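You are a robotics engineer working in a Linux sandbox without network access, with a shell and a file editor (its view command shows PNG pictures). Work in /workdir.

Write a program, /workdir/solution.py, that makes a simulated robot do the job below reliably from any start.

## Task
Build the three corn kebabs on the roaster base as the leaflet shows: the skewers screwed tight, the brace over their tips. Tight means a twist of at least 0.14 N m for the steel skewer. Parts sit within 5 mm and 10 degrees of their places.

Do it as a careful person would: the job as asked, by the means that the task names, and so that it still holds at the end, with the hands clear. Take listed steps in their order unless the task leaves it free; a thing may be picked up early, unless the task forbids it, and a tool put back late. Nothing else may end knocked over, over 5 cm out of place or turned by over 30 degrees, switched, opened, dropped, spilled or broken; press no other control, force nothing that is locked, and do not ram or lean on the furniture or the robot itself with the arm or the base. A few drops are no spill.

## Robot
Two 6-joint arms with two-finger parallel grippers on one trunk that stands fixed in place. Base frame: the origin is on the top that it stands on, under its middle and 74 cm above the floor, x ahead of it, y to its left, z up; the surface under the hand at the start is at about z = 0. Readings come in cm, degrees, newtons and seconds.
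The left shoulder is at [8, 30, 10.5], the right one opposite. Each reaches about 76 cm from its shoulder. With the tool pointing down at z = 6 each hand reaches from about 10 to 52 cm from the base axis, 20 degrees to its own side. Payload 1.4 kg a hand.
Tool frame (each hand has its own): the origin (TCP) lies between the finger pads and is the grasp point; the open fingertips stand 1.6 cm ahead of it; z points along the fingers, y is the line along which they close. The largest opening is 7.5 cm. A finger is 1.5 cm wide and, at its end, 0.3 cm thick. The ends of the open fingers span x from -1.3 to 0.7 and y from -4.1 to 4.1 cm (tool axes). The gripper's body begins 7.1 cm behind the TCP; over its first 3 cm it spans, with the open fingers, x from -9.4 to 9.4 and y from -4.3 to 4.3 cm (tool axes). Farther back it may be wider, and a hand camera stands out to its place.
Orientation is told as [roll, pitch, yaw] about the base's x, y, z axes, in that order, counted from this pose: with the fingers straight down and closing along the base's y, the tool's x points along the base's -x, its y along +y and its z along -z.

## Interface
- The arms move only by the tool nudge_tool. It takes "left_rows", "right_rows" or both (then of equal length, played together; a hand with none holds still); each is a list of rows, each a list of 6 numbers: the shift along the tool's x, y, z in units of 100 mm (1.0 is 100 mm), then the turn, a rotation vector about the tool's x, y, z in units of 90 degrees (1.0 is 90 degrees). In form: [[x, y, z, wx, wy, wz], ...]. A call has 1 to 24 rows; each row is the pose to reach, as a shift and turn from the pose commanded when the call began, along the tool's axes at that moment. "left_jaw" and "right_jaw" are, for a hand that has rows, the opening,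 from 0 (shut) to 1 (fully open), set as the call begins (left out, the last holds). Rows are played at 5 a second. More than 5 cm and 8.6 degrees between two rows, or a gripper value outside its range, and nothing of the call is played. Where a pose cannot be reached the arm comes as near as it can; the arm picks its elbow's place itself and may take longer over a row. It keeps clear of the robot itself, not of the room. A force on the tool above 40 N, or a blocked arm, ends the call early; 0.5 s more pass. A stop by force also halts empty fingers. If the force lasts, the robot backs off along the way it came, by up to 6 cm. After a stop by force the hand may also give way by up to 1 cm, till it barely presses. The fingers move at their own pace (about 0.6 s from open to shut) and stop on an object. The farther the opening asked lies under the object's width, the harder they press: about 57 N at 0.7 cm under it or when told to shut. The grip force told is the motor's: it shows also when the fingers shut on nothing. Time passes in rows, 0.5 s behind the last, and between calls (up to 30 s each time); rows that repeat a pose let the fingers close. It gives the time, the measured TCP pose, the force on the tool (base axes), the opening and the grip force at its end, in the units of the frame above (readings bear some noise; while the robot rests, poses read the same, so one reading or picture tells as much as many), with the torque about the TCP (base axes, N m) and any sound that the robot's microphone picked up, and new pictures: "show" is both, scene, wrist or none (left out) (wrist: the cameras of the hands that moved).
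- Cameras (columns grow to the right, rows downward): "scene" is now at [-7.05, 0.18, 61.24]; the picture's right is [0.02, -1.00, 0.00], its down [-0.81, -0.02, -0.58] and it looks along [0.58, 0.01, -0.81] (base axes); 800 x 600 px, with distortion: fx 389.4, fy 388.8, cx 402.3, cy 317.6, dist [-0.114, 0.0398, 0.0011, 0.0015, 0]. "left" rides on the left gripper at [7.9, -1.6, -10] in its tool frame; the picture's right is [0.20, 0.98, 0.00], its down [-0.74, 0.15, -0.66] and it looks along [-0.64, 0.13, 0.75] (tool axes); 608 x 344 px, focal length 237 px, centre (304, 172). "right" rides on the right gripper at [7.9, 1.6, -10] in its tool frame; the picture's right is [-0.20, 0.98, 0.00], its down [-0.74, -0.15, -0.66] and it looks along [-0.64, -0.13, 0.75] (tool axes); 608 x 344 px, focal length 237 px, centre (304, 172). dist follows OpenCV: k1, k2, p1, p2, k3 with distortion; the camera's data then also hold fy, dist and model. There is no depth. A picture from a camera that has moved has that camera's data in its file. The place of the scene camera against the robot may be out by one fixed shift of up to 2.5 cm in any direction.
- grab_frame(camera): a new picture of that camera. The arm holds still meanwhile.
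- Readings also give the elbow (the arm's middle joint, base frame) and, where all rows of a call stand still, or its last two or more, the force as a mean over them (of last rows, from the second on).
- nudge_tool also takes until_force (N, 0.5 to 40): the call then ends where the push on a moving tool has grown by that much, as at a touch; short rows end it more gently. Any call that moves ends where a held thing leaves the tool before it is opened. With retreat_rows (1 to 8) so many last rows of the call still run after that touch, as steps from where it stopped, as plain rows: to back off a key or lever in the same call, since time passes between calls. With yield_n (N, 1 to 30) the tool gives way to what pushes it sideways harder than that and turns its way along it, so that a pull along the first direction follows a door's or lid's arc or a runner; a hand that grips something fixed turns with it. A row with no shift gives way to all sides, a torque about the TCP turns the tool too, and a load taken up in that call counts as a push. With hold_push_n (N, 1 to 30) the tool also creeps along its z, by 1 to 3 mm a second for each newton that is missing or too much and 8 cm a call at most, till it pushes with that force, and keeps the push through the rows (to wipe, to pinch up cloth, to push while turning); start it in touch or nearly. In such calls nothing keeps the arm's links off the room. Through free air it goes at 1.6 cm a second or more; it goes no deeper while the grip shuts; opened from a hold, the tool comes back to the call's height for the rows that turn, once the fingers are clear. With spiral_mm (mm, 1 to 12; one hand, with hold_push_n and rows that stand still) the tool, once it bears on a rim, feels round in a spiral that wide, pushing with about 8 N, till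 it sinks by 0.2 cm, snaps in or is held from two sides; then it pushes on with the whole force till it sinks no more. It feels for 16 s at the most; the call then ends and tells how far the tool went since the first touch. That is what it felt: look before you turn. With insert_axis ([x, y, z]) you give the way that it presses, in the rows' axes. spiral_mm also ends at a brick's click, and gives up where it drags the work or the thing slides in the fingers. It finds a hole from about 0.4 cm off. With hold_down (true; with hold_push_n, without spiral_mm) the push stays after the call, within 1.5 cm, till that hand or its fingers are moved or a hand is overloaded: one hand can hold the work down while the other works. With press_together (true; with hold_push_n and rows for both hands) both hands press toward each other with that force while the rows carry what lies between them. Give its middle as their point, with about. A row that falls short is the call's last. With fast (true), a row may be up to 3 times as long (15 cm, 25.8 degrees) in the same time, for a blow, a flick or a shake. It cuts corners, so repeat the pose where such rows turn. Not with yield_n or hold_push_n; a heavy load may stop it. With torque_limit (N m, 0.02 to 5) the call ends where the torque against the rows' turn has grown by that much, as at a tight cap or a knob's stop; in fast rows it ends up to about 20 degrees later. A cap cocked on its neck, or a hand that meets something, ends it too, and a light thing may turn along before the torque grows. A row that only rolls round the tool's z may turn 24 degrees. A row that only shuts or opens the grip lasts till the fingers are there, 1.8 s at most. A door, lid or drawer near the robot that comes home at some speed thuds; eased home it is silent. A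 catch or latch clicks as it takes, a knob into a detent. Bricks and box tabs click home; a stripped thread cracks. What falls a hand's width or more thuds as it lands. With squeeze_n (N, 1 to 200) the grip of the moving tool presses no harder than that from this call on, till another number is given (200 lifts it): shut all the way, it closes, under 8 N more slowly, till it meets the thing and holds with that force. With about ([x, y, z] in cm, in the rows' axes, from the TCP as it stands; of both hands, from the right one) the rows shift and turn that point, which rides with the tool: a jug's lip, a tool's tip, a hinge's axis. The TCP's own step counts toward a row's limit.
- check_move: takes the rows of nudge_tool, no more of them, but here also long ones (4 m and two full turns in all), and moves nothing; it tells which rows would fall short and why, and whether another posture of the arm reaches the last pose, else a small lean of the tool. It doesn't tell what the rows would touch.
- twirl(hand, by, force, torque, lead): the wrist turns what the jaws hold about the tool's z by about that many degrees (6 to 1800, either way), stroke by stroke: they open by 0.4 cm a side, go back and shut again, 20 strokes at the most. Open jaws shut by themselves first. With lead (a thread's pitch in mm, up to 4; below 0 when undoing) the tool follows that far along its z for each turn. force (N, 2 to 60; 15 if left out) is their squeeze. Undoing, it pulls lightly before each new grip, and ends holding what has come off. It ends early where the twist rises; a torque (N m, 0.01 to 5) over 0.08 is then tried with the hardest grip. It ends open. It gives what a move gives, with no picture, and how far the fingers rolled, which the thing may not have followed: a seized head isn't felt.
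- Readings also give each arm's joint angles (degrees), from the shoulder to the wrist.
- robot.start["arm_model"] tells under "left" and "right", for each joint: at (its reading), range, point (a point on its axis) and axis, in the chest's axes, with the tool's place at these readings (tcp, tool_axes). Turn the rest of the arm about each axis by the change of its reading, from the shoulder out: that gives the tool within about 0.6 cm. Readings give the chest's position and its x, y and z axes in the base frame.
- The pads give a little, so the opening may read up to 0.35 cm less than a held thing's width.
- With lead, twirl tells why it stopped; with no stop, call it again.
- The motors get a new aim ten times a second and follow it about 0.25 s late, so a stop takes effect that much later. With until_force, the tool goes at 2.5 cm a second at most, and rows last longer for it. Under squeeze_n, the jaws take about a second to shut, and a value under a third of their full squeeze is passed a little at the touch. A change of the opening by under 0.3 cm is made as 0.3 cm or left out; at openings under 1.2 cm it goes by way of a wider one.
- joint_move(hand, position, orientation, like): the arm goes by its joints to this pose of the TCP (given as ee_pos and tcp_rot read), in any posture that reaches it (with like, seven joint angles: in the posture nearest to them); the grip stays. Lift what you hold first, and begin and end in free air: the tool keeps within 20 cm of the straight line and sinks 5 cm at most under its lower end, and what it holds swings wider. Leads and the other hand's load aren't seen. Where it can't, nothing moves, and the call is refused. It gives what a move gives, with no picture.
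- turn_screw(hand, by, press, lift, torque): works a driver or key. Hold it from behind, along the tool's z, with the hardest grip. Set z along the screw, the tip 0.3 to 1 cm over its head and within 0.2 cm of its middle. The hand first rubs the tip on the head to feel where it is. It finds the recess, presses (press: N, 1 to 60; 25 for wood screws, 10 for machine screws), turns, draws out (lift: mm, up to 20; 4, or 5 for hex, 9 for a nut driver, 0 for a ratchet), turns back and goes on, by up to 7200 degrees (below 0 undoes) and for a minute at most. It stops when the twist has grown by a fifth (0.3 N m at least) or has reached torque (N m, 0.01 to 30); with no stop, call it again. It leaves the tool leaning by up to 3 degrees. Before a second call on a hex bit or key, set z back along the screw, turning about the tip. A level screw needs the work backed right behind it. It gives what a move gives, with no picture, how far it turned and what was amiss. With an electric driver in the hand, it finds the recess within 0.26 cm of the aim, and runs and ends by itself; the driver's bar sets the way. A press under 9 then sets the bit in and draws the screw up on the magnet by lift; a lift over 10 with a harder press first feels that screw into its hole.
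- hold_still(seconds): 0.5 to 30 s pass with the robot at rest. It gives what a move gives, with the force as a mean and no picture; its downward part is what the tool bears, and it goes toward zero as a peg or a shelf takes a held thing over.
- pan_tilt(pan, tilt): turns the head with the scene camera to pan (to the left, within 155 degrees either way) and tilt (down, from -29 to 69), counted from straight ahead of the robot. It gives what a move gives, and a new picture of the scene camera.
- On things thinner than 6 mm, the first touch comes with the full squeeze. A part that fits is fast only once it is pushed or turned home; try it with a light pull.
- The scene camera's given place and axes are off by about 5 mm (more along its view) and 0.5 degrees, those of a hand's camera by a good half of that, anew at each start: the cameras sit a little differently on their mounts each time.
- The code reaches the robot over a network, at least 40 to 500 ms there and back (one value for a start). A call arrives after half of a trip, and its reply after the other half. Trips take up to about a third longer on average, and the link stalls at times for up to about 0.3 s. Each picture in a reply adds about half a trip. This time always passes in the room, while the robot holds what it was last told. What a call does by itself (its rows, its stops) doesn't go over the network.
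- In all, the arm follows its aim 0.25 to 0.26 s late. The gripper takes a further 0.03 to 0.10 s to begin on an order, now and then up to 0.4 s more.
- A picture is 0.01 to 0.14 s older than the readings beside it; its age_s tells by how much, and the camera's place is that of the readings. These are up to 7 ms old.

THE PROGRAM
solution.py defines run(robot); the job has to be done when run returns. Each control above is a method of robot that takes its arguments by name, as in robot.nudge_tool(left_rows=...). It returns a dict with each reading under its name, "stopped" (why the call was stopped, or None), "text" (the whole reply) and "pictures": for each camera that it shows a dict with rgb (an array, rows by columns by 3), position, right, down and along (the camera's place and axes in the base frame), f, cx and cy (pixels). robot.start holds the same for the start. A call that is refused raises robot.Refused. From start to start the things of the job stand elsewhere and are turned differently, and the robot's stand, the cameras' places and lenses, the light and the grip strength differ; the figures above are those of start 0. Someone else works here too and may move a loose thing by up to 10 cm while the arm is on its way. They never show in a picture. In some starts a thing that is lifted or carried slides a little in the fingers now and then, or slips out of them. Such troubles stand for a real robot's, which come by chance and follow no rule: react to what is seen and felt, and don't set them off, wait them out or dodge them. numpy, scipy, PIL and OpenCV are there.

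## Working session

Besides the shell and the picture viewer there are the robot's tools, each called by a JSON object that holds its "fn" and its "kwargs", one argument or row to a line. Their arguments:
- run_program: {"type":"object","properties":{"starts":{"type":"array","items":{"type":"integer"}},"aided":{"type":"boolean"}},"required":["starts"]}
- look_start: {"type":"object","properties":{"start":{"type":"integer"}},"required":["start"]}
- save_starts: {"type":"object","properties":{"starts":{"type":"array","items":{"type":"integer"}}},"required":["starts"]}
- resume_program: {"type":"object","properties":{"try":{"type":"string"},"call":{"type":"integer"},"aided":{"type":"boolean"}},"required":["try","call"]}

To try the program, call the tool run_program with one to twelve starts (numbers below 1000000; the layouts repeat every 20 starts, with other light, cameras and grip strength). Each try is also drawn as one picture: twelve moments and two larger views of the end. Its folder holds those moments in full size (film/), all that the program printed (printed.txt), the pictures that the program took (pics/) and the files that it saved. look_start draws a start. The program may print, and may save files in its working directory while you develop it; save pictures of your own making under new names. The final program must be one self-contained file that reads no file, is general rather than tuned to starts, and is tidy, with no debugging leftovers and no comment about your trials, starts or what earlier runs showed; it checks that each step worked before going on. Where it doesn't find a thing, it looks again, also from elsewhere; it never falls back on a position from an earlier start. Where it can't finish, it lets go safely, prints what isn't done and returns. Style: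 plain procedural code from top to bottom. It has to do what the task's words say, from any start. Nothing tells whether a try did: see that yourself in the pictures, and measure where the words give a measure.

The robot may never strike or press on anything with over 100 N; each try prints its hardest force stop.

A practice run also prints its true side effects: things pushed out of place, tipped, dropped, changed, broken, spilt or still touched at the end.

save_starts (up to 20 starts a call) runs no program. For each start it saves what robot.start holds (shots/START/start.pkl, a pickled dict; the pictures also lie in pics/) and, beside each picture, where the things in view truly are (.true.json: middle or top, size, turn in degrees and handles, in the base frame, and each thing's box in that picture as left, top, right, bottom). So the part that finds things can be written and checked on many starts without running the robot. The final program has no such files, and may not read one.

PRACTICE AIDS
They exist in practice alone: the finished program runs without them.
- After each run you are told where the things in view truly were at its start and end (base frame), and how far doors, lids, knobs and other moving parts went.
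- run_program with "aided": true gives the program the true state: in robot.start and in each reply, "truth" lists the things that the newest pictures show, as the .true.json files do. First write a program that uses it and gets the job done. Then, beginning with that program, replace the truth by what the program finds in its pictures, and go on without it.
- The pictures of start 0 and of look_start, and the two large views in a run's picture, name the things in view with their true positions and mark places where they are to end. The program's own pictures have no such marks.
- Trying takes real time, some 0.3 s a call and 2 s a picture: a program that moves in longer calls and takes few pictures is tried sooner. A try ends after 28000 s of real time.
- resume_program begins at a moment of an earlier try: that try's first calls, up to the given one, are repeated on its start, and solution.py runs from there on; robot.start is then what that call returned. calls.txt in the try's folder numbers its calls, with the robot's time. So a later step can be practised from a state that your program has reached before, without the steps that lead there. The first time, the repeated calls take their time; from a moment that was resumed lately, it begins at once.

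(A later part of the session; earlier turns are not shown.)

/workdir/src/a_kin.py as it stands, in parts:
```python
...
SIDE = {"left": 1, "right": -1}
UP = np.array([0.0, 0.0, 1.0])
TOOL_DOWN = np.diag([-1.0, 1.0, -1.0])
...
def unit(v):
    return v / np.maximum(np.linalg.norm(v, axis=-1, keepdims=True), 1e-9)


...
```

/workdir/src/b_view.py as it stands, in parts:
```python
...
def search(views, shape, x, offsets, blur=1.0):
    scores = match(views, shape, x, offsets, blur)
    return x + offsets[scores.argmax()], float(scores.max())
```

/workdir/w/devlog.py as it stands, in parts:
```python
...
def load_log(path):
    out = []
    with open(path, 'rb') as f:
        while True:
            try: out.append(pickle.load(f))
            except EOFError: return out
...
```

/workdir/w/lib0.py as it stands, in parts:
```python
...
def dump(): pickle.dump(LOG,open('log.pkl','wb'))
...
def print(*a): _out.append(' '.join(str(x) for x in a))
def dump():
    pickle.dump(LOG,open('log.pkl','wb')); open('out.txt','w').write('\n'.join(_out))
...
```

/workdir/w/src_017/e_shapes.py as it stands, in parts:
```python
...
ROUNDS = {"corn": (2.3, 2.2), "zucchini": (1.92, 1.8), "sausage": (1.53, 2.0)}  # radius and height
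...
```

{"fn": "run_program", "kwargs": {
  "starts": [24,26,28,29,30,31,33,34],
  "aided": true
}}

```text
start 24: the program ran to its end; ended at 1406 s after 945 calls; force stops 0; side effects: none; picture: runs/018_start24/film.png
truly, at the start (base frame, cm): roaster base middle [39.8, 8.5, 1.2], turned -94.0 degrees; corn wheel middle [29.2, 52.4, 1.1], turned 63.0 degrees; corn wheel middle [38.3, 50.4, 1.1], turned -32.0 degrees; corn wheel middle [46.5, 24.4, 2.3], turned 39.0 degrees; zucchini round middle [19.5, -6.8, 0.9], turned 2.0 degrees; zucchini round middle [32.8, -23.5, 2.1], turned 46.0 degrees; zucchini round middle [24.8, -16.3, 0.9], turned -79.0 degrees; sausage round middle [24.0, -31.7, 1.0], turned 16.0 degrees; sausage round middle [39.7, -17.1, 2.2], turned -90.0 degrees; sausage round middle [53.2, -16.1, 1.7], turned -131.0 degrees; corn wheel middle [20.8, 32.2, 1.1], turned -68.0 degrees; corn wheel middle [34.4, 35.0, 2.3], turned -90.0 degrees; corn wheel middle [23.0, 21.4, 1.8], turned -2.0 degrees; skewer brace middle [46.1, 36.6, 3.2], turned -99.0 degrees; steel skewer middle [47.7, -9.3, 8.0], turned -90.0 degrees; steel skewer middle [47.7, -17.1, 8.0], turned -90.0 degrees
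truly, at the end (base frame, cm): roaster base middle [39.7, 8.5, 1.2], turned -94.0 degrees; corn wheel middle [36.8, 4.1, 10.3], turned -25.0 degrees; corn wheel middle [37.3, 13.1, 10.3], turned -121.0 degrees; corn wheel middle [44.8, 8.1, 4.3], turned 8.0 degrees; zucchini round middle [44.9, 8.2, 6.3], turned 43.0 degrees; zucchini round middle [36.8, 4.0, 6.3], turned 72.0 degrees; zucchini round middle [37.5, 13.2, 6.3], turned -76.0 degrees; sausage round middle [36.8, 4.2, 8.2], turned 97.0 degrees; sausage round middle [44.9, 8.2, 8.2], turned -70.0 degrees; sausage round middle [37.3, 13.1, 8.2], turned -106.0 degrees; corn wheel middle [44.8, 8.1, 10.3], turned -48.0 degrees; corn wheel middle [36.8, 4.1, 4.3], turned -140.0 degrees; corn wheel middle [37.5, 13.2, 4.3], turned 39.0 degrees; skewer brace middle [41.0, 8.5, 13.4], turned -94.0 degrees; steel skewer middle [44.9, 8.1, 8.0], turned -62.0 degrees; steel skewer middle [37.4, 13.1, 8.0], turned -10.0 degrees

start 26: the program ran to its end; ended at 1418 s after 1084 calls; force stops 0; side effects: none; picture: runs/018_start26/film.png
truly, at the start (base frame, cm): roaster base middle [32.7, 18.5, 1.2], turned -90.0 degrees; corn wheel middle [43.1, 33.6, 2.3], turned 60.0 degrees; corn wheel middle [27.3, 36.8, 2.3], turned -76.0 degrees; zucchini round middle [15.0, 3.7, 0.9], turned -164.0 degrees; zucchini round middle [23.2, -17.0, 2.1], turned 163.0 degrees; zucchini round middle [33.3, -14.6, 2.1], turned -21.0 degrees; sausage round middle [46.7, -8.0, 1.0], turned -21.0 degrees; sausage round middle [31.0, -6.5, 2.2], turned -90.0 degrees; sausage round middle [22.3, -22.9, 1.0], turned 81.0 degrees; corn wheel middle [36.7, 58.5, 1.8], turned -102.0 degrees; corn wheel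 middle [29.4, 45.0, 2.3], turned -90.0 degrees; corn wheel middle [14.3, 48.7, 1.1], turned -82.0 degrees; skewer brace middle [39.6, 45.0, 3.2], turned -90.0 degrees; steel skewer middle [39.0, 1.3, 8.0], turned -90.0 degrees; steel skewer middle [39.0, -6.5, 8.0], turned -90.0 degrees; steel skewer middle [39.0, -14.3, 8.0], turned -90.0 degrees
truly, at the end (base frame, cm): roaster base middle [32.7, 18.5, 1.2], turned -90.0 degrees; corn wheel middle [30.2, 23.0, 4.3], turned 110.0 degrees; corn wheel middle [29.9, 14.0, 10.3], turned -135.0 degrees; corn wheel middle [37.9, 18.6, 4.3], turned -135.0 degrees; zucchini round middle [30.0, 23.1, 6.3], turned -124.0 degrees; zucchini round middle [30.0, 14.0, 6.3], turned -157.0 degrees; zucchini round middle [37.8, 18.5, 6.3], turned 21.0 degrees; sausage round middle [37.8, 18.5, 8.2], turned -10.0 degrees; sausage round middle [30.0, 23.1, 8.2], turned -50.0 degrees; sausage round middle [30.1, 14.0, 8.2], turned 156.0 degrees; corn wheel middle [37.9, 18.6, 10.3], turned -171.0 degrees; corn wheel middle [30.2, 14.0, 4.3], turned -160.0 degrees; corn wheel middle [30.2, 23.0, 10.3], turned -121.0 degrees; skewer brace middle [33.9, 18.6, 13.4], turned -90.0 degrees; steel skewer middle [30.1, 23.0, 8.0], turned -43.0 degrees; steel skewer middle [37.9, 18.5, 8.0], turned -52.0 degrees

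start 28: the program ran to its end; ended at 1668 s after 873 calls; force stops 0; side effects: none; picture: runs/018_start28/film.png
truly, at the start (base frame, cm): roaster base middle [37.1, 0.6, 1.2], turned -90.0 degrees; corn wheel middle [41.3, 36.7, 2.3], turned -68.0 degrees; corn wheel middle [31.8, 40.7, 1.1], turned -108.0 degrees; corn wheel middle [23.9, 41.4, 1.1], turned 109.0 degrees; zucchini round middle [26.7, -12.7, 1.8], turned 91.0 degrees; zucchini round middle [18.7, -23.8, 0.9], turned 97.0 degrees; zucchini round middle [31.1, -27.9, 2.1], turned 59.0 degrees; sausage round middle [32.6, -17.5, 2.2], turned 35.0 degrees; sausage round middle [37.7, -26.0, 2.2], turned -100.0 degrees; sausage round middle [17.0, -16.1, 1.0], turned 123.0 degrees; corn wheel middle [25.2, 26.3, 2.3], turned -102.0 degrees; corn wheel middle [33.3, 26.3, 2.3], turned -90.0 degrees; corn wheel middle [20.8, 14.8, 1.8], turned -87.0 degrees; skewer brace middle [43.5, 26.3, 3.2], turned -90.0 degrees; steel skewer middle [46.9, -19.8, 8.0], turned -100.0 degrees; steel skewer middle [45.6, -27.4, 8.0], turned -100.0 degrees
truly, at the end (base frame, cm): roaster base middle [37.1, 0.6, 1.2], turned -90.0 degrees; corn wheel middle [42.2, 0.6, 10.3], turned -119.0 degrees; corn wheel middle [34.5, 5.2, 10.3], turned 132.0 degrees; corn wheel middle [34.5, -3.9, 10.3], turned -10.0 degrees; zucchini round middle [42.2, 0.5, 6.3], turned 13.0 degrees; zucchini round middle [34.4, -4.0, 6.3], turned 48.0 degrees; zucchini round middle [34.5, 5.1, 6.3], turned 98.0 degrees; sausage round middle [34.4, -3.9, 8.2], turned -71.0 degrees; sausage round middle [34.4, 5.0, 8.2], turned 84.0 degrees; corn wheel middle [34.4, -4.0, 4.3], turned -162.0 degrees; corn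 wheel middle [34.4, 5.1, 4.3], turned -119.0 degrees; corn wheel middle [42.3, 0.6, 4.3], turned 13.0 degrees; skewer brace middle [38.4, 0.7, 13.4], turned -90.0 degrees; steel skewer middle [42.3, 0.6, 8.0], turned -59.0 degrees; steel skewer middle [34.5, 5.1, 8.0], turned -43.0 degrees; steel skewer middle [34.5, -3.9, 8.0], turned -42.0 degrees

start 29: the program ran to its end; ended at 308 s after 170 calls; force stops 0; side effects: none; picture: runs/018_start29/film.png
truly, at the start (base frame, cm): roaster base middle [36.6, 5.6, 1.2], turned -89.0 degrees; corn wheel middle [18.5, 23.6, 1.1], turned 103.0 degrees; corn wheel middle [45.2, 40.7, 2.3], turned 115.0 degrees; corn wheel middle [33.7, 46.2, 1.1], turned 12.0 degrees; zucchini round middle [33.8, -28.4, 2.1], turned 132.0 degrees; zucchini round middle [52.7, -30.0, 0.9], turned 15.0 degrees; zucchini round middle [23.9, -22.6, 2.1], turned 104.0 degrees; sausage round middle [35.4, -9.8, 2.2], turned -22.0 degrees; sausage round middle [34.3, -21.2, 2.2], turned -89.0 degrees; sausage round middle [26.0, -37.7, 1.0], turned 34.0 degrees; corn wheel middle [18.8, 32.2, 1.1], turned -143.0 degrees; corn wheel middle [34.4, 30.0, 2.3], turned -90.0 degrees; skewer brace middle [44.6, 30.0, 3.2], turned -90.0 degrees; steel skewer middle [42.2, -13.2, 8.0], turned -89.0 degrees; steel skewer middle [42.3, -21.0, 8.0], turned -89.0 degrees; steel skewer middle [42.5, -28.9, 8.0], turned -89.0 degrees
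truly, at the end (base frame, cm): roaster base middle [36.8, 5.7, 1.2], turned -91.0 degrees; corn wheel middle [18.5, 23.6, 1.1], turned 103.0 degrees; corn wheel middle [45.2, 40.7, 2.3], turned 115.0 degrees; corn wheel middle [33.7, 46.2, 1.1], turned 12.0 degrees; zucchini round middle [33.8, -28.4, 2.1], turned 132.0 degrees; zucchini round middle [52.7, -30.0, 0.9], turned 15.0 degrees; zucchini round middle [23.9, -22.6, 2.1], turned 104.0 degrees; sausage round middle [35.4, -9.8, 2.2], turned -22.0 degrees; sausage round middle [34.3, -21.2, 2.2], turned -89.0 degrees; sausage round middle [26.0, -37.7, 1.0], turned 34.0 degrees; corn wheel middle [34.4, 30.0, 2.3], turned -90.0 degrees; corn wheel middle [19.6, 43.6, 1.1], turned 92.0 degrees; skewer brace middle [44.6, 30.0, 3.2], turned -90.0 degrees; steel skewer middle [42.0, 5.7, 8.0], turned -58.0 degrees; steel skewer middle [42.3, -21.0, 8.0], turned -89.0 degrees; steel skewer middle [42.5, -28.9, 8.0], turned -89.0 degrees
Not done, because row 1 steps farther than a row can; nothing moved. Still to be put on: skewer, skewer, skewer, corn, corn, corn, zucchini, zucchini, zucchini, sausage, sausage, sausage, corn, corn, corn, brace.
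The hands are not back at rest, because row 1 steps farther than a row can; nothing moved.

start 30: the program ran to its end; ended at 1520 s after 1140 calls; force stops 0; side effects: none; picture: runs/018_start30/film.png
truly, at the start (base frame, cm): roaster base middle [39.6, 13.5, 1.2], turned -91.0 degrees; corn wheel middle [21.9, 52.4, 1.1], turned 132.0 degrees; corn wheel middle [17.9, 26.2, 1.1], turned -123.0 degrees; corn wheel middle [42.6, 52.4, 1.8], turned 62.0 degrees; zucchini round middle [34.1, -21.2, 2.1], turned -166.0 degrees; zucchini round middle [34.7, -4.1, 2.1], turned -169.0 degrees; zucchini round middle [26.8, -26.9, 1.5], turned -65.0 degrees; sausage round middle [49.9, -15.1, 1.6], turned -57.0 degrees; sausage round middle [35.5, -12.4, 2.2], turned -86.0 degrees; sausage round middle [20.6, -1.0, 1.5], turned 91.0 degrees; corn wheel middle [29.7, 28.3, 2.3], turned -106.0 degrees; corn wheel middle [34.7, 39.3, 2.3], turned -94.0 degrees; corn wheel middle [22.7, 37.7, 1.9], turned 74.0 degrees; skewer brace middle [45.4, 33.1, 3.2], turned -60.0 degrees; steel skewer middle [43.0, -4.1, 8.0], turned -86.0 degrees; steel skewer middle [43.5, -11.8, 8.0], turned -86.0 degrees
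truly, at the end (base frame, cm): roaster base middle [39.5, 13.5, 1.2], turned -91.0 degrees; corn wheel middle [36.9, 18.0, 10.3], turned 91.0 degrees; corn wheel middle [36.8, 9.0, 10.3], turned -172.0 degrees; corn wheel middle [44.8, 13.4, 10.3], turned -6.0 degrees; zucchini round middle [36.9, 18.1, 6.3], turned -116.0 degrees; zucchini round middle [44.6, 13.4, 6.3], turned -146.0 degrees; zucchini round middle [36.8, 9.0, 6.3], turned 17.0 degrees; sausage round middle [36.8, 9.0, 8.2], turned -46.0 degrees; sausage round middle [36.9, 18.1, 8.2], turned -46.0 degrees; sausage round middle [44.6, 13.4, 8.2], turned 30.0 degrees; corn wheel middle [44.7, 13.5, 4.3], turned -115.0 degrees; corn wheel middle [36.9, 18.0, 4.3], turned -133.0 degrees; corn wheel middle [36.9, 8.9, 4.3], turned -84.0 degrees; skewer brace middle [40.9, 13.5, 13.4], turned -91.0 degrees; steel skewer middle [44.7, 13.4, 8.0], turned -70.0 degrees; steel skewer middle [37.0, 18.0, 8.0], turned -46.0 degrees

start 31: the program ran to its end; ended at 1290 s after 902 calls; force stops 0; side effects: none; picture: runs/018_start31/film.png
truly, at the start (base frame, cm): roaster base middle [39.5, 12.5, 1.2], turned -93.0 degrees; corn wheel middle [27.3, 54.6, 1.1], turned 26.0 degrees; corn wheel middle [25.5, 30.0, 2.3], turned 34.0 degrees; zucchini round middle [18.4, -21.5, 0.9], turned 4.0 degrees; zucchini round middle [19.0, -5.0, 0.9], turned -31.0 degrees; zucchini round middle [27.5, -24.5, 1.7], turned 13.0 degrees; sausage round middle [26.7, -12.2, 2.2], turned -139.0 degrees; sausage round middle [36.0, -11.5, 2.2], turned -90.0 degrees; sausage round middle [34.4, -17.6, 2.2], turned -124.0 degrees; corn wheel middle [49.1, 28.4, 2.3], turned -64.0 degrees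; corn wheel middle [34.4, 40.0, 2.3], turned -90.0 degrees; corn wheel middle [27.2, 40.9, 2.3], turned 40.0 degrees; skewer brace middle [38.5, 52.4, 3.2], turned -110.0 degrees; steel skewer middle [44.0, -3.7, 8.0], turned -90.0 degrees; steel skewer middle [44.0, -11.5, 8.0], turned -90.0 degrees; steel skewer middle [44.0, -19.3, 8.0], turned -90.0 degrees
truly, at the end (base frame, cm): roaster base middle [39.4, 12.5, 1.2], turned -93.0 degrees; corn wheel middle [36.6, 8.1, 10.3], turned -94.0 degrees; corn wheel middle [37.2, 17.1, 4.3], turned -2.0 degrees; corn wheel middle [37.0, 17.2, 10.3], turned -152.0 degrees; zucchini round middle [36.6, 8.1, 6.3], turned 74.0 degrees; zucchini round middle [44.6, 12.3, 6.3], turned 9.0 degrees; zucchini round middle [37.0, 17.1, 6.3], turned 156.0 degrees; sausage round middle [37.0, 17.2, 8.2], turned -90.0 degrees; sausage round middle [44.5, 12.2, 8.2], turned -60.0 degrees; sausage round middle [36.5, 8.1, 8.2], turned -94.0 degrees; corn wheel middle [44.7, 12.1, 4.3], turned -53.0 degrees; corn wheel middle [36.6, 8.1, 4.3], turned -149.0 degrees; corn wheel middle [44.7, 12.1, 10.3], turned -20.0 degrees; skewer brace middle [38.6, 11.4, 13.4], turned 146.0 degrees; steel skewer middle [44.6, 12.2, 8.0], turned -70.0 degrees; steel skewer middle [37.1, 17.1, 8.0], turned -53.0 degrees

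start 33: the program ran to its end; ended at 1620 s after 1046 calls; force stops 0; side effects: none; picture: runs/018_start33/film.png
truly, at the start (base frame, cm): roaster base middle [38.2, 7.8, 1.2], turned -93.0 degrees; corn wheel middle [39.5, 51.0, 1.1], turned -168.0 degrees; corn wheel middle [18.8, 38.3, 1.1], turned 70.0 degrees; corn wheel middle [34.1, 26.7, 2.3], turned 70.0 degrees; zucchini round middle [25.9, -12.5, 2.1], turned -78.0 degrees; zucchini round middle [49.9, -13.0, 1.7], turned 168.0 degrees; zucchini round middle [29.8, -31.4, 0.9], turned 90.0 degrees; sausage round middle [20.7, 20.7, 1.0], turned -81.0 degrees; sausage round middle [36.4, -17.0, 2.2], turned -88.0 degrees; sausage round middle [16.9, -5.8, 1.0], turned -154.0 degrees; corn wheel middle [31.3, 46.7, 2.3], turned -141.0 degrees; corn wheel middle [34.4, 35.0, 2.3], turned -90.0 degrees; corn wheel middle [26.3, 35.4, 2.3], turned -67.0 degrees; skewer brace middle [47.5, 38.8, 3.2], turned -100.0 degrees; steel skewer middle [44.1, -8.9, 8.0], turned -88.0 degrees; steel skewer middle [44.4, -16.7, 8.0], turned -88.0 degrees
truly, at the end (base frame, cm): roaster base middle [38.1, 7.9, 1.2], turned -93.0 degrees; corn wheel middle [35.3, 3.3, 10.3], turned 101.0 degrees; corn wheel middle [43.3, 7.6, 10.3], turned -20.0 degrees; corn wheel middle [43.4, 7.5, 4.3], turned 50.0 degrees; zucchini round middle [43.2, 7.6, 6.3], turned -47.0 degrees; zucchini round middle [35.7, 12.4, 6.3], turned -151.0 degrees; zucchini round middle [35.3, 3.4, 6.3], turned -130.0 degrees; sausage round middle [43.3, 7.7, 8.2], turned -126.0 degrees; sausage round middle [35.7, 12.6, 8.2], turned -48.0 degrees; sausage round middle [35.3, 3.4, 8.2], turned -177.0 degrees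; corn wheel middle [35.8, 12.4, 10.3], turned 165.0 degrees; corn wheel middle [35.6, 12.5, 4.3], turned -130.0 degrees; corn wheel middle [35.2, 3.5, 4.3], turned -146.0 degrees; skewer brace middle [39.4, 7.9, 13.4], turned -93.0 degrees; steel skewer middle [43.3, 7.6, 8.0], turned -59.0 degrees; steel skewer middle [35.7, 12.5, 8.0], turned -19.0 degrees

start 34: the program ran to its end; ended at 293 s after 162 calls; force stops 0; side effects: none; picture: runs/018_start34/film.png
truly, at the start (base frame, cm): roaster base middle [37.8, 15.0, 1.2], turned -99.0 degrees; corn wheel middle [48.0, 31.9, 2.3], turned -162.0 degrees; corn wheel middle [16.9, 32.5, 1.1], turned 32.0 degrees; corn wheel middle [23.7, 32.7, 2.3], turned 0.0 degrees; zucchini round middle [18.6, -19.9, 0.9], turned 57.0 degrees; zucchini round middle [26.6, -27.9, 0.9], turned 142.0 degrees; zucchini round middle [50.2, -13.1, 1.5], turned -110.0 degrees; sausage round middle [17.3, -11.3, 1.0], turned -99.0 degrees; sausage round middle [36.0, -11.5, 2.2], turned -90.0 degrees; sausage round middle [49.6, -20.3, 1.7], turned -164.0 degrees; corn wheel middle [36.2, 55.8, 1.1], turned 138.0 degrees; corn wheel middle [34.4, 40.0, 2.3], turned -90.0 degrees; corn wheel middle [33.8, 30.6, 2.3], turned -105.0 degrees; skewer brace middle [48.1, 44.7, 3.2], turned -143.0 degrees; steel skewer middle [44.0, -3.7, 8.0], turned -90.0 degrees; steel skewer middle [44.0, -11.5, 8.0], turned -90.0 degrees
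truly, at the end (base frame, cm): roaster base middle [37.8, 15.0, 1.2], turned -99.0 degrees; corn wheel middle [48.0, 31.9, 2.3], turned -162.0 degrees; zucchini round middle [18.6, -19.9, 0.9], turned 57.0 degrees; zucchini round middle [26.6, -27.9, 0.9], turned 142.0 degrees; zucchini round middle [50.2, -13.1, 1.5], turned -110.0 degrees; sausage round middle [17.3, -11.3, 1.0], turned -99.0 degrees; sausage round middle [36.0, -11.5, 2.2], turned -90.0 degrees; sausage round middle [49.6, -20.3, 1.7], turned -164.0 degrees; corn wheel middle [36.2, 55.8, 1.1], turned 138.0 degrees; corn wheel middle [34.4, 40.0, 2.3], turned -90.0 degrees; corn wheel middle [33.8, 30.6, 2.3], turned -105.0 degrees; skewer brace middle [48.1, 44.7, 3.2], turned -143.0 degrees; steel skewer middle [35.9, 19.8, 8.0], turned -49.0 degrees; steel skewer middle [44.0, -11.5, 8.0], turned -90.0 degrees; steel skewer middle [44.0, -19.3, 8.0], turned -90.0 degrees; corn wheel board middle [37.0, 40.0, 0.6], turned -90.0 degrees
Not done, because row 1 steps farther than a row can; nothing moved. Still to be put on: skewer, skewer, skewer, corn, corn, corn, zucchini, zucchini, zucchini, sausage, sausage, sausage, corn, corn, corn, brace.
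The hands are not back at rest, because row 1 steps farther than a row can; nothing moved.
```

```bash
cd /workdir; for k in 24 26 28 29 30 31 33 34; do echo "== $k"; grep -E "TROUBLE|DONE|BASE MOVED|no way|^  #|^cpu" runs/018_start$k/out.txt | grep -v "torque" | cut -c1-260 | head -14; done; tail -22 runs/018_start29/out.txt | cut -c1-250
```

```text
== 24
TROUBLE the skewer does not go on n 259 t 426.1
    no way out
DONE t 1405.8 []
cpu 141.005
== 26
TROUBLE row 2 steps farther than a row can; nothing moved n 151 t 273.2
TROUBLE row 1 steps farther than a row can; nothing moved n 153 t 274.7
DONE t 1418.1 []
cpu 132.595
== 28
TROUBLE row 2 steps farther than a row can; nothing moved n 341 t 780.8
    no way out
DONE t 1667.6 []
cpu 119.981
== 29
TROUBLE row 2 steps farther than a row can; nothing moved n 158 t 298.2
    no way out
TROUBLE row 1 steps farther than a row can; nothing moved n 160 t 299.8
    no way out
TROUBLE row 1 steps farther than a row can; nothing moved n 162 t 301.4
TROUBLE row 1 steps farther than a row can; nothing moved n 164 t 302.9
TROUBLE row 1 steps farther than a row can; nothing moved n 166 t 304.5
TROUBLE row 1 steps farther than a row can; nothing moved n 168 t 305.9
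DONE t 307.3 ['skewer', 'skewer', 'skewer', 'corn', 'corn', 'corn', 'zucchini', 'zucchini', 'zucchini', 'sausage', 'sausage', 'sausage', 'corn', 'corn', 'corn', 'brace']
cpu 37.919
== 30
TROUBLE the sausage cannot be put on as it is held n 632 t 949.6
  #814 t1195 nudge_tool l [17.67, 25.0, 7.76] F[-1.7, -0.7, 0.3] T[0.02, -0.02, 0.0] w6.29 g0 stopped in row 9 (left hand): the arm was blocked (arm near the robot's body); the commanded pose is now the measured one stops so far: 1
TROUBLE the left hand was stopped on its way: stopped in row 9 (left hand): the arm was blocked (arm near the robot's body); the commanded pose is now the measured one n 814 t 1195.0
  #815 t1196 nudge_tool l [17.66, 24.95, 7.74] F[-0.8, 0.8, -0.2] T[-0.04, -0.01, 0.02] w7.30 g0  stops so far: 1
  #816 t1198 nudge_tool l [19.42, 27.82, 11.98] F[-0.7, -1.2, -1.5] T[0.03, 0.01, 0.0] w7.30 g0  stops so far: 1
  #818 t1201 nudge_tool l [29.93, 34.25, 20.15] F[-0.9, -1.0, -0.9] T[0.03, 0.02, 0.02] w7.30 g0  stops so far: 1
  #819 t1202 joint_move l [29.89, 34.2, 20.18] F[1.0, 0.6, -0.1] T[-0.01, -0.01, -0.03] w7.30 g0  stops so far: 1
  #821 t1204 nudge_tool l [25.61, 43.65, 15.61] F[-0.1, 0.0, -0.8] T[-0.01, -0.01, 0.01] w7.30 g0  stops so far: 1
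  #823 t1206 nudge_tool l [33.71, 50.63, 21.13] F[2.6, 1.4, 2.1] T[-0.01, 0.05, 0.02] w7.30 g0  stops so far: 1
  #825 t1210 nudge_tool l [28.71, 39.68, 17.66] F[1.3, 0.3, 0.4] T[0.0, -0.06, -0.01] w7.30 g0  stops so far: 1
  #827 t1213 nudge_tool l [22.96, 32.87, 12.45] F[0.7, 0.8, 0.7] T[0.0, 0.03, 0.01] w7.30 g0  stops so far: 1
  #829 t1215 nudge_tool l [28.81, 28.9, 16.7] F[-0.3, 0.6, -0.4] T[0.02, 0.02, 0.02] w7.30 g0  stops so far: 1
  #831 t1217 nudge_tool l [38.52, 26.8, 21.06] F[1.3, 0.9, 1.3] T[0.04, 0.02, 0.02] w7.30 g0  stops so far: 1
  #833 t1220 nudge_tool l [41.59, 19.08, 21.14] F[0.3, -0.9, 0.5] T[0.0, 0.02, -0.06] w7.30 g0  stops so far: 1
== 31
    no way out
TROUBLE the zucchini cannot be put on as it is held n 549 t 860.0
DONE t 1290.2 []
cpu 122.214
== 33
TROUBLE the skewer does not go on n 224 t 416.6
TROUBLE the sausage cannot be put on as it is held n 799 t 1294.2
DONE t 1620.1 []
cpu 143.559
== 34
TROUBLE row 2 steps farther than a row can; nothing moved n 150 t 283.3
    no way out
TROUBLE row 3 steps farther than a row can; nothing moved n 152 t 284.9
    no way out
TROUBLE row 1 steps farther than a row can; nothing moved n 154 t 286.6
TROUBLE row 1 steps farther than a row can; nothing moved n 156 t 288.2
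TROUBLE row 1 steps farther than a row can; nothing moved n 158 t 289.6
TROUBLE row 1 steps farther than a row can; nothing moved n 160 t 291.0
DONE t 292.5 ['skewer', 'skewer', 'skewer', 'corn', 'corn', 'corn', 'zucchini', 'zucchini', 'zucchini', 'sausage', 'sausage', 'sausage', 'corn', 'corn', 'corn', 'brace']
cpu 36.718
    sight skewer n 102 [ 0.08  0.11 -0.   -0.08 -0.06  0.  ] share 0.869 0.0 true-est [-0.02 -0.15 -0.01]
turn left [  50.84 -119.16] n 103 t 154.9
    stroke 0.42 False 170 [-0.19 -0.39 -0.05] [-5.8  2.4  1.5]
    stroke 0.42 False 170 [0.04 0.13 0.02] [ 3.5 -2.2  0. ]
    stroke 0.42 False 170 [0.   0.02 0.08] [-2.   1.8  0.4]
    stroke 0.42 False 170 [-0.06 -0.1  -0.01] [-3.4  2.  -0.9]
    stroke 0.44 False 170 [0.01 0.06 0.  ] [-0.6 -0.1 -0.2]
    stroke 0.42 False 170 [-0.07 -0.05 -0.01] [-5.7  4.  -0.1]
    stroke 0.42 False 170 [0.   0.11 0.07] [ 0.8 -1.2  0.4]
turn left [-109.16 -164.16] n 148 t 277.8
  #156 t297 nudge_tool l [40.71, 4.12, 3.87] F[-2.6, 4.9, -0.5] T[-0.1, -0.11, -0.19] w2.52 g35 stopped in row 8 (left hand): the torque grew by the amount asked; the commanded pose is now the measured one
    stroke 2.52 True 15 [-0.1  -0.11 -0.19] [-2.6  4.9 -0.5]
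TROUBLE row 2 steps farther than a row can; nothing moved n 158 t 298.2
    no way out
TROUBLE row 1 steps farther than a row can; nothing moved n 160 t 299.8
    no way out
TROUBLE row 1 steps farther than a row can; nothing moved n 162 t 301.4
TROUBLE row 1 steps farther than a row can; nothing moved n 164 t 302.9
TROUBLE row 1 steps farther than a row can; nothing moved n 166 t 304.5
TROUBLE row 1 steps farther than a row can; nothing moved n 168 t 305.9
DONE t 307.3 ['skewer', 'skewer', 'skewer', 'corn', 'corn', 'corn', 'zucchini', 'zucchini', 'zucchini', 'sausage', 'sausage', 'sausage', 'corn', 'corn', 'corn', 'brace']
cpu 37.919
```

```bash
cd /workdir && f=runs/018_start24/out.txt; n=$(grep -n "does not go on" $f | head -1 | cut -d: -f1); sed -n "$((n-52)),$((n+8))p" $f | grep -v "    base" | cut -c1-215
```

```text
    stroke 2.52 True 0 [-0.04 -0.03 -0.14] [-2.   4.  -2.9]
take skewer right [ 47.75 -17.17   1.19  -0.01  -0.24   0.  ] pitch 44 n 167 t 308.1
    sight skewer n 169 [-0.12 -0.01 -0.    0.13 -0.21  0.  ] share 0.809 0.0 true-est [0.05 0.14 0.06]
    width 0.42
    held skewer n 174 slip [ 0.01 -0.    0.03 -0.33 -0.19  0.01] share 0.944 [0.93 0.93 0.93 0.93 0.94] at [ 47.68 -17.24   1.22  -0.18  -0.19   0.01] true-est [0.04 0.16 0.03]
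    held skewer n 176 slip [ 0.02 -0.01  0.03 -0.08 -0.42  0.02] share 0.992 [0.97 0.97 0.97 0.97 0.99] at [ 47.13 -17.42   3.52   1.02  -0.13   0.01] true-est [ 0.05  0.24 -0.06]
mount skewer 1 [37.41 13.1   2.28] low 1.3 n 176
    held skewer n 180 slip [ 0.03 -0.02  0.02  0.08 -0.58  0.04] share 0.895 [0.89 0.89 0.89 0.85 0.85] at [37.25 12.87  4.88  0.33  0.74 40.03] true-est [ 0.01  0.14 -0.13]
    site [ 0.02 -0.01  0.03 -0.02 -0.41  0.03  0.02 -0.   -0.01 -0.01 -0.02  0.07] shares [0.89 0.82 0.65 0.56] off [-0.13 -0.23  2.59]
    held skewer n 185 slip [-0.    0.    0.03 -0.29  0.29  0.  ] share 0.783 [0.78 0.78 0.78 0.78 0.78] at [37.29 12.95  2.57  0.46  1.19 39.97] true-est [ 0.05  0.11 -0.12]
    site [ 0.01  0.01  0.02 -0.35 -0.07  0.01 -0.    0.04 -0.04 -0.04  0.01 -0.52] shares [0.77 0.85 0.56 0.61] off [-0.1  -0.11  0.24]
    held skewer n 195 slip [ 0.    0.    0.03 -0.23  0.48  0.01] share 0.802 [0.8  0.8  0.8  0.8  0.79] at [37.33 12.96  2.67  0.41  0.51 39.95] true-est [-0.08  0.18 -0.12]
    site [ 0.02  0.01  0.02 -0.26 -0.05  0.02 -0.11  0.05 -0.07  0.03  0.03  0.33] shares [0.79 0.82 0.51 0.64] off [-0.16 -0.05  0.3 ]
    held skewer n 204 slip [ 0.    0.    0.03 -0.36  0.24  0.01] share 0.806 [0.8  0.8  0.8  0.81 0.8 ] at [37.27 12.89  2.46  0.45  0.77 40.05] true-est [-0.03  0.12 -0.11]
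    site [ 0.01  0.01  0.03 -0.46  0.06  0.01  0.    0.02 -0.09 -0.03 -0.01 -0.39] shares [0.8  0.79 0.59 0.6 ] off [-0.12 -0.17  0.09]
    press [ 0.37  0.52 -0.03] [0.2 0.2 3.4]
    press [ 0.43  0.48 -0.03] [-1.3 -1.6  0.9]
    press [ 0.43  0.46 -0.04] [-2.1 -1.6  0.5]
    press [ 0.38  0.51 -0.07] [-3.  -3.8  1.5]
    press [ 0.46  0.48 -0.06] [-1.3 -2.2  1.3]
    press [ 0.43  0.46 -0.08] [-2.8 -3.8  0.7]
    held skewer n 218 slip [ 0.01  0.01  0.03 -0.29  0.31  0.01] share 0.798 [0.8 0.8 0.8 0.8 0.8] at [37.12 12.58  2.8   1.22  1.55 39.88] true-est [ 0.04  0.14 -0.15]
    site [ 0.01  0.01  0.03 -0.49  0.18  0.01  0.05 -0.   -0.12 -0.   -0.   -0.21] shares [0.79 0.83 0.55 0.66] off [-0.24 -0.52  0.4 ]
    held skewer n 227 slip [ 0.01  0.    0.03 -0.41  0.17  0.01] share 0.853 [0.85 0.85 0.85 0.85 0.85] at [37.22 12.94  2.49  0.37  0.63 39.82] true-est [ 0.14  0.09 -0.14]
    site [ 0.02  0.    0.02 -0.44 -0.14  0.02  0.05 -0.01 -0.09 -0.05  0.   -0.3 ] shares [0.85 0.77 0.58 0.59] off [-0.09 -0.16  0.11]
    held skewer n 236 slip [-0.   -0.    0.03 -0.01  0.04 -0.01] share 0.729 [0.72 0.73 0.72 0.72 0.72] at [37.25 13.13  2.8   0.48  0.07 40.01] true-est [ 0.09  0.06 -0.15]
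    site [-0.   -0.    0.03  0.02 -0.34 -0.01  0.05 -0.03 -0.1  -0.02  0.   -0.32] shares [0.72 0.85 0.57 0.64] off [-0.1   0.01  0.41]
    press [ 0.1   0.45 -0.06] [-0.7 -1.1  4.8]
    press [ 0.18  0.38 -0.06] [-2.  -2.7  0.9]
    press [ 0.37  0.33 -0.04] [-1.5 -1.7  1.7]
    press [ 0.41  0.42 -0.06] [-1.  -2.   0.7]
    press [ 0.44  0.49 -0.07] [-1.3 -1.7  0.6]
    press [ 0.47  0.45 -0.07] [-2.4 -2.3  1.5]
    held skewer n 245 slip [ 0.01  0.    0.03 -0.33  0.33  0.01] share 0.827 [0.82 0.83 0.83 0.83 0.83] at [36.92 12.57  2.78  1.63  1.89 39.99] true-est [-0.01  0.1  -0.22]
    site [ 0.01  0.    0.03 -0.36  0.13  0.01 -0.01 -0.   -0.13 -0.02 -0.01 -0.39] shares [0.82 0.64 0.6  0.65] off [-0.5  -0.52  0.37]
    held skewer n 252 slip [-0.   -0.    0.03 -0.02  0.05 -0.01] share 0.68 [0.67 0.64 0.67 0.68 0.64] at [37.41 13.03  2.76  0.49 -0.17 39.84] true-est [-0.17  0.29 -0.21]
    site [ 0.01 -0.01  0.02  0.05 -0.73  0.01 -0.13  0.06 -0.07  0.02  0.01  0.08] shares [0.67 0.83 0.48 0.66] off [-0.1   0.05  0.4 ]
    press [ 0.16  0.66 -0.04] [0.5 0.2 3.9]
    press [0.25 0.58 0.  ] [-1.5 -2.3  1.1]
    press [0.33 0.61 0.01] [-1.9 -1.2  1.7]
    press [ 0.44  0.71 -0.  ] [-2.1 -2.5  0.6]
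    press [ 0.26  0.52 -0.03] [-2.1 -1.4  1.9]
    press [ 0.33  0.56 -0.04] [-1.6 -1.2  1.5]
TROUBLE the skewer does not go on n 259 t 426.1
put down skewer [24.    8.    0.    0.    0.   44.84] n 259
    held skewer n 262 slip [ 0.02 -0.01  0.02  0.03  0.23  0.02] share 0.889 [0.89 0.89 0.89 0.89 0.89] at [23.71  7.31  3.39  1.02  2.34 44.72] true-est [-0.03  0.12 -0.14]
    sight skewer n 268 [-0.21 -0.41  0.    0.47 -0.26  0.  ] share 0.74 0.0 true-est [-0.15 -0.06  0.05]
stock skewer [-0.09  0.   -0.05  0.95  0.69  0.  ] 0.392 [39.7   8.43  0.03  0.    0.   -3.86]
    loose [('skewer', array([23.68,  7.51,  0.07, -0.15, -0.85,  0.  ])), ('skewer', array([ 47.65, -24.94,   1.26,   1.03,  -0.42,   0.  ])), ('brace', array([ 44.68,  36.67,   1.28,   0.29,   0.15, 110.63])), ('co
take skewer left [23.68  7.51  0.07 -0.15 -0.85  0.  ] pitch 44 n 332 t 523.2
    sight skewer n 346 [-0.14  0.13 -0.    0.54  0.18  0.  ] share 0.624 0.0 true-est [ 0.11 -0.06 -0.01]
```

```bash
cd /workdir && cat > w/st2.py <<'EOF'
import sys,re,glob,numpy as np
np.set_printoptions(precision=2,suppress=True,linewidth=200)
def vec(s): return np.array(s.split(),float)
for d in sorted(glob.glob('/workdir/runs/%s_start*'%sys.argv[1])):
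    L=open(d+'/out.txt').read().split('\n');seqs=[];first=0;kind=None;sites=0;parts=0
    for l in L:
        if l.startswith('take'): hand=l.split()[2];pitch=l.split('pitch')[1].split()[0]
        if l.startswith('mount'): kind=l.split()[1];parts+=1;n=l.split()[-1]
        if l.startswith('    held'): m=re.search(r'true-est \[(.*?)\]',l);e=vec(m[1]) if m else np.zeros(3);at=vec(re.search(r'at \[(.*?)\]',l)[1])
        if l.startswith('    site'): off=vec(re.search(r'off \[(.*?)\]',l)[1]);new=True;sites+=1
        if l.startswith('    press'):
            if new: seqs.append([kind,hand[0],pitch,n,off,e,[]]);new=False
            seqs[-1][-1].append(vec(re.search(r'\[(.*?)\]',l)[1]))
    print(d[-11:],'parts',parts,'sites',sites,'first press',sum(len(s[-1])==1 for s in seqs))
    for s in seqs:
        if len(s[-1])>1: print('   ',*s[:4],'off',s[4],'e',s[5][:2],'|',*[p for p in (s[-1] if len(s[-1])<4 else s[-1][:2]+s[-1][-1:])],len(s[-1]))
EOF
python3 w/st2.py 018; python3 w/st2.py 017 | grep -v brace
```

```text
018_start24 parts 17 sites 49 first press 16
    skewer r 44 176 off [-0.12 -0.17  0.09] e [-0.03  0.12] | [ 0.37  0.52 -0.03] [ 0.43  0.48 -0.03] [ 0.43  0.46 -0.08] 6
    skewer r 44 176 off [-0.1   0.01  0.41] e [0.09 0.06] | [ 0.1   0.45 -0.06] [ 0.18  0.38 -0.06] [ 0.47  0.45 -0.07] 6
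    skewer r 44 176 off [-0.1   0.05  0.4 ] e [-0.17  0.29] | [ 0.16  0.66 -0.04] [0.25 0.58 0.  ] [ 0.33  0.56 -0.04] 6
    skewer l 44 352 off [0.1  0.1  0.32] e [ 0.16 -0.08] | [ 0.79 -0.22  0.03] [ 0.98 -0.29  0.06] [ 1.42 -0.6  -0.14] 6
018_start26 parts 16 sites 42 first press 16
018_start28 parts 16 sites 43 first press 16
    skewer r 44 270 off [-0.05  0.13  0.45] e [7.73 4.49] | [0.36 0.58 0.01] [0.59 0.73 0.02] [0.87 0.85 0.03] 6
018_start29 parts 1 sites 3 first press 1
018_start30 parts 16 sites 40 first press 15
    corn l 30 978 off [-0.05  0.03  0.39] e [-0.3   0.03] | [-0.08 -0.01 -0.32] [ 0.26 -0.02 -0.9 ] 2
018_start31 parts 16 sites 45 first press 16
    skewer r 44 195 off [-0.01  0.06  0.13] e [-0.27  0.15] | [0.22 0.9  0.08] [0.45 0.82 0.07] [0.42 0.69 0.05] 6
018_start33 parts 17 sites 52 first press 15
    skewer r 44 180 off [-0.15 -0.01  0.43] e [-0.14 -0.02] | [ 0.13  0.48 -0.11] [ 0.19  0.48 -0.08] [ 0.47  0.48 -0.1 ] 6
    skewer r 44 180 off [-0.11 -0.01  0.36] e [-0.2   0.04] | [ 0.09  0.38 -0.07] [ 0.12  0.4  -0.05] [ 0.35  0.47 -0.07] 6
    skewer r 44 180 off [-0.05  0.09  0.5 ] e [-0.23  0.02] | [ 0.11  0.54 -0.06] [ 0.21  0.46 -0.05] [ 0.35  0.41 -0.06] 6
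    skewer l 44 329 off [ 0.02 -0.04  0.48] e [-0.19  0.12] | [ 0.59 -0.35 -0.02] [ 0.8  -0.47  0.02] [ 1.06 -0.55  0.  ] 6
    brace l 30 1021 off [0.03 0.15 0.4 ] e [0. 0.] | [ 0.11  0.3  -0.26] [ 0.29  0.18 -0.92] 2
018_start34 parts 1 sites 2 first press 1
/017_start0 parts 11 sites 31 first press 11
/017_start1 parts 16 sites 52 first press 15
    skewer r 44 184 off [0.09 0.02 0.59] e [-0.07  0.08] | [0.33 0.44 0.09] [0.48 0.44 0.12] [0.58 0.53 0.11] 6
017_start12 parts 20 sites 91 first press 14
    corn l 30 673 off [0.02 0.02 0.38] e [ 0.08 -0.13] | [-0.09  0.03 -0.96] [-0.33  0.63 -1.55] [-0.26  0.74 -1.61] 3
017_start18 parts 17 sites 57 first press 13
    corn l 30 919 off [ 0.2  -0.11  0.66] e [-0.11  0.16] | [ 0.21 -0.1  -0.51] [ 0.58  0.01 -0.73] 2
    corn l 30 1041 off [ 0.38 -0.13  0.73] e [-0.    0.07] | [ 0.21 -0.09 -0.51] [ 0.41  0.07 -0.69] 2
    corn l 30 1155 off [ 0.19 -0.05  0.92] e [0.03 0.01] | [ 0.21 -0.09 -0.35] [ 0.42  0.03 -0.52] [ 0.41  0.04 -0.57] 3
/017_start2 parts 16 sites 50 first press 16
    skewer r 44 84 off [-0.03  0.08  0.34] e [0.13 0.18] | [ 0.32  0.41 -0.02] [ 0.42  0.36 -0.03] [ 0.49  0.55 -0.01] 6
    skewer r 44 192 off [-0.14  0.08  0.59] e [0.08 0.17] | [0.02 0.46 0.01] [0.21 0.38 0.06] [0.35 0.46 0.05] 6
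    corn l 30 504 off [-0.14  0.01  0.43] e [-0.03 -0.14] | [-0.13  0.03 -0.11] [-0.02 -0.05 -0.08] [ 0.36 -0.27 -0.  ] 6
/017_start5 parts 16 sites 40 first press 16
/017_start7 parts 19 sites 80 first press 14
    corn l 30 874 off [0.   0.02 0.4 ] e [-0.26  0.33] | [ 0.02  0.02 -0.17] [ 0.24  0.04 -0.23] [ 0.39 -0.18 -0.18] 6
    corn l 30 874 off [-0.03  0.09  0.33] e [-0.33  0.18] | [-0.05  0.1  -0.29] [ 0.09 -0.02 -0.89] 2
```

```bash
cd /workdir && cat > w/st3.py <<'EOF'
import sys,re,glob,numpy as np,pickle
exec(open('w/dev.py').read())
def vec(s): return np.array(s.split(),float)
R=[]
for d in sorted(glob.glob('/workdir/runs/01[78]_start*')):
    L=open(d+'/out.txt').read().split('\n');log=None
    for l in L:
        if l.startswith('take'): hand=l.split()[2]
        if l.startswith('mount'): kind=l.split()[1]
        if l.startswith('    held'): n=int(l.split()[3])
        if l.startswith('    site'): off=vec(re.search(r'off \[(.*?)\]',l)[1]);new=True
        if l.startswith('    press') and new:
            new=False
            log=log or load_log(d+'/log.pkl')
            r=next(log[m][2] for m in range(n,0,-1) if hand+'_tcp_rot' in log[m][2])
            A=Rotation.from_euler('xyz',r[hand+'_tcp_rot'],degrees=True).as_matrix()@TOOL_DOWN
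            o=unit(A[:,2]*[1,1,0]);s=np.cross(UP,o)*SIDE[hand];p=vec(re.search(r'\[(.*?)\]',l)[1])
            R.append((kind,d[-7:],hand,off@o,off@s,off[2],p@o,p@s,p[2]))
pickle.dump(R,open('w/presses.pkl','wb'))
for r in sorted([r for r in R if r[0]=='skewer'],key=lambda r:r[-1]): print(r[1],r[2][0],np.array(r[3:6]),np.array(r[6:]))
for k in ROUNDS:
    A=np.array([r[3:] for r in R if r[0]==k and r[-1]<-.55]);print(k,len(A),A.mean(0),A.std(0))
EOF
python3 w/st3.py
```

```text
start33 r [-0.   -0.08  0.28] [ 0.1  -0.09 -0.88]
_start1 r [-0.02  0.06  0.43] [ 0.01  0.09 -0.87]
start30 r [-0.03 -0.02  0.28] [ 0.08 -0.01 -0.87]
_start5 r [-0.12  0.05  0.39] [-0.09  0.08 -0.85]
start31 r [ 0.13 -0.18  0.36] [ 0.09  0.06 -0.85]
start31 r [-0.02 -0.01  0.42] [ 0.03 -0.08 -0.85]
start33 l [ 0.02 -0.01  0.43] [ 0.14  0.11 -0.84]
start30 r [-0.01 -0.06  0.48] [ 0.02 -0.04 -0.83]
start33 r [-0.07 -0.22  0.51] [-0.01 -0.21 -0.83]
start24 r [-0.12  0.04  0.3 ] [-0.14  0.04 -0.82]
start18 r [-0.03 -0.04  0.39] [ 0.    0.05 -0.81]
start30 r [0.08 0.06 0.41] [-0.06 -0.02 -0.81]
_start0 r [-0.05 -0.03  0.31] [-0.07  0.05 -0.8 ]
start26 r [-0.02 -0.08  0.49] [-0.02  0.   -0.79]
start28 r [-0.07  0.04  0.28] [ 0.01  0.08 -0.79]
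start12 r [-0.01  0.03  0.39] [-0.05  0.03 -0.78]
start12 r [0.03 0.01 0.4 ] [ 0.01  0.04 -0.78]
_start7 r [-0.06  0.02  0.47] [-0.12  0.01 -0.78]
start24 r [ 0.05 -0.11  0.54] [-0.08  0.07 -0.78]
start24 l [-0.1  -0.04  0.39] [-0.02  0.07 -0.77]
start26 l [0.04 0.08 0.44] [ 0.2  -0.02 -0.77]
start28 r [-0.08 -0.08  0.27] [-0.04  0.03 -0.76]
start18 r [-0.1  -0.08  0.41] [-0.06  0.   -0.75]
_start5 r [-0.02 -0.03  0.49] [-0.07 -0.04 -0.75]
start34 r [ 0.05 -0.05  0.41] [-0.1  -0.09 -0.75]
start18 r [-0.07  0.06  0.32] [-0.17  0.   -0.74]
_start2 r [ 0.01 -0.06  0.49] [-0.05  0.05 -0.74]
_start2 r [ 0.06 -0.14  0.45] [-0.07 -0.13 -0.74]
start28 r [-0.09 -0.05  0.25] [-0.1  -0.02 -0.74]
_start5 r [ 0.01 -0.13  0.45] [-0.   -0.09 -0.73]
_start7 r [-0.02  0.12  0.43] [ 0.06  0.02 -0.72]
_start7 r [-0.06 -0.1   0.35] [-0.08 -0.09 -0.71]
start31 r [-0.11  0.07  0.37] [-0.12 -0.05 -0.71]
_start0 r [-0.09 -0.04  0.31] [-0.09 -0.15 -0.7 ]
start29 r [0.02 0.11 0.43] [-0.05  0.08 -0.7 ]
start12 r [-0.14  0.06  0.38] [-0.16  0.05 -0.69]
_start2 r [-0.08 -0.25  0.32] [-0.12 -0.06 -0.69]
_start0 r [-0.06  0.1   0.43] [-0.04  0.12 -0.68]
_start1 r [-0.04 -0.09  0.58] [-0.19 -0.08 -0.67]
_start1 r [ 0.02 -0.01  0.43] [-0.16 -0.11 -0.65]
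start26 r [0.   0.02 0.46] [-0.32  0.17 -0.64]
start33 r [-0.09 -0.12  0.43] [ 0.48 -0.14 -0.11]
start33 r [-0.06 -0.09  0.36] [ 0.37 -0.12 -0.07]
start24 r [-0.04 -0.09  0.41] [ 0.44 -0.14 -0.06]
start33 r [ 0.05 -0.09  0.5 ] [ 0.52 -0.18 -0.06]
start24 r [-0.01 -0.11  0.4 ] [ 0.65 -0.2  -0.04]
start24 r [-0.21 -0.02  0.09] [ 0.64  0.05 -0.03]
_start2 r [ 0.03 -0.08  0.34] [ 0.51 -0.1  -0.02]
start33 l [ 0.04 -0.02  0.48] [ 0.69 -0.   -0.02]
_start2 r [-0.03 -0.16  0.59] [ 0.37 -0.28  0.01]
start28 r [ 0.05 -0.13  0.45] [ 0.65 -0.2   0.01]
start24 l [0.03 0.14 0.32] [0.79 0.22 0.03]
start31 r [ 0.05 -0.04  0.13] [ 0.88 -0.28  0.08]
_start1 r [0.06 0.07 0.59] [0.54 0.1  0.09]
corn 70 [-0.04 -0.02  0.38 -0.06  0.   -1.13] [0.12 0.09 0.13 0.11 0.08 0.15]
zucchini 39 [-0.   -0.01  0.41 -0.03  0.01 -1.17] [0.06 0.07 0.1  0.08 0.1  0.14]
sausage 38 [-0.01 -0.01  0.41  0.   -0.   -1.12] [0.06 0.07 0.09 0.11 0.09 0.13]
```

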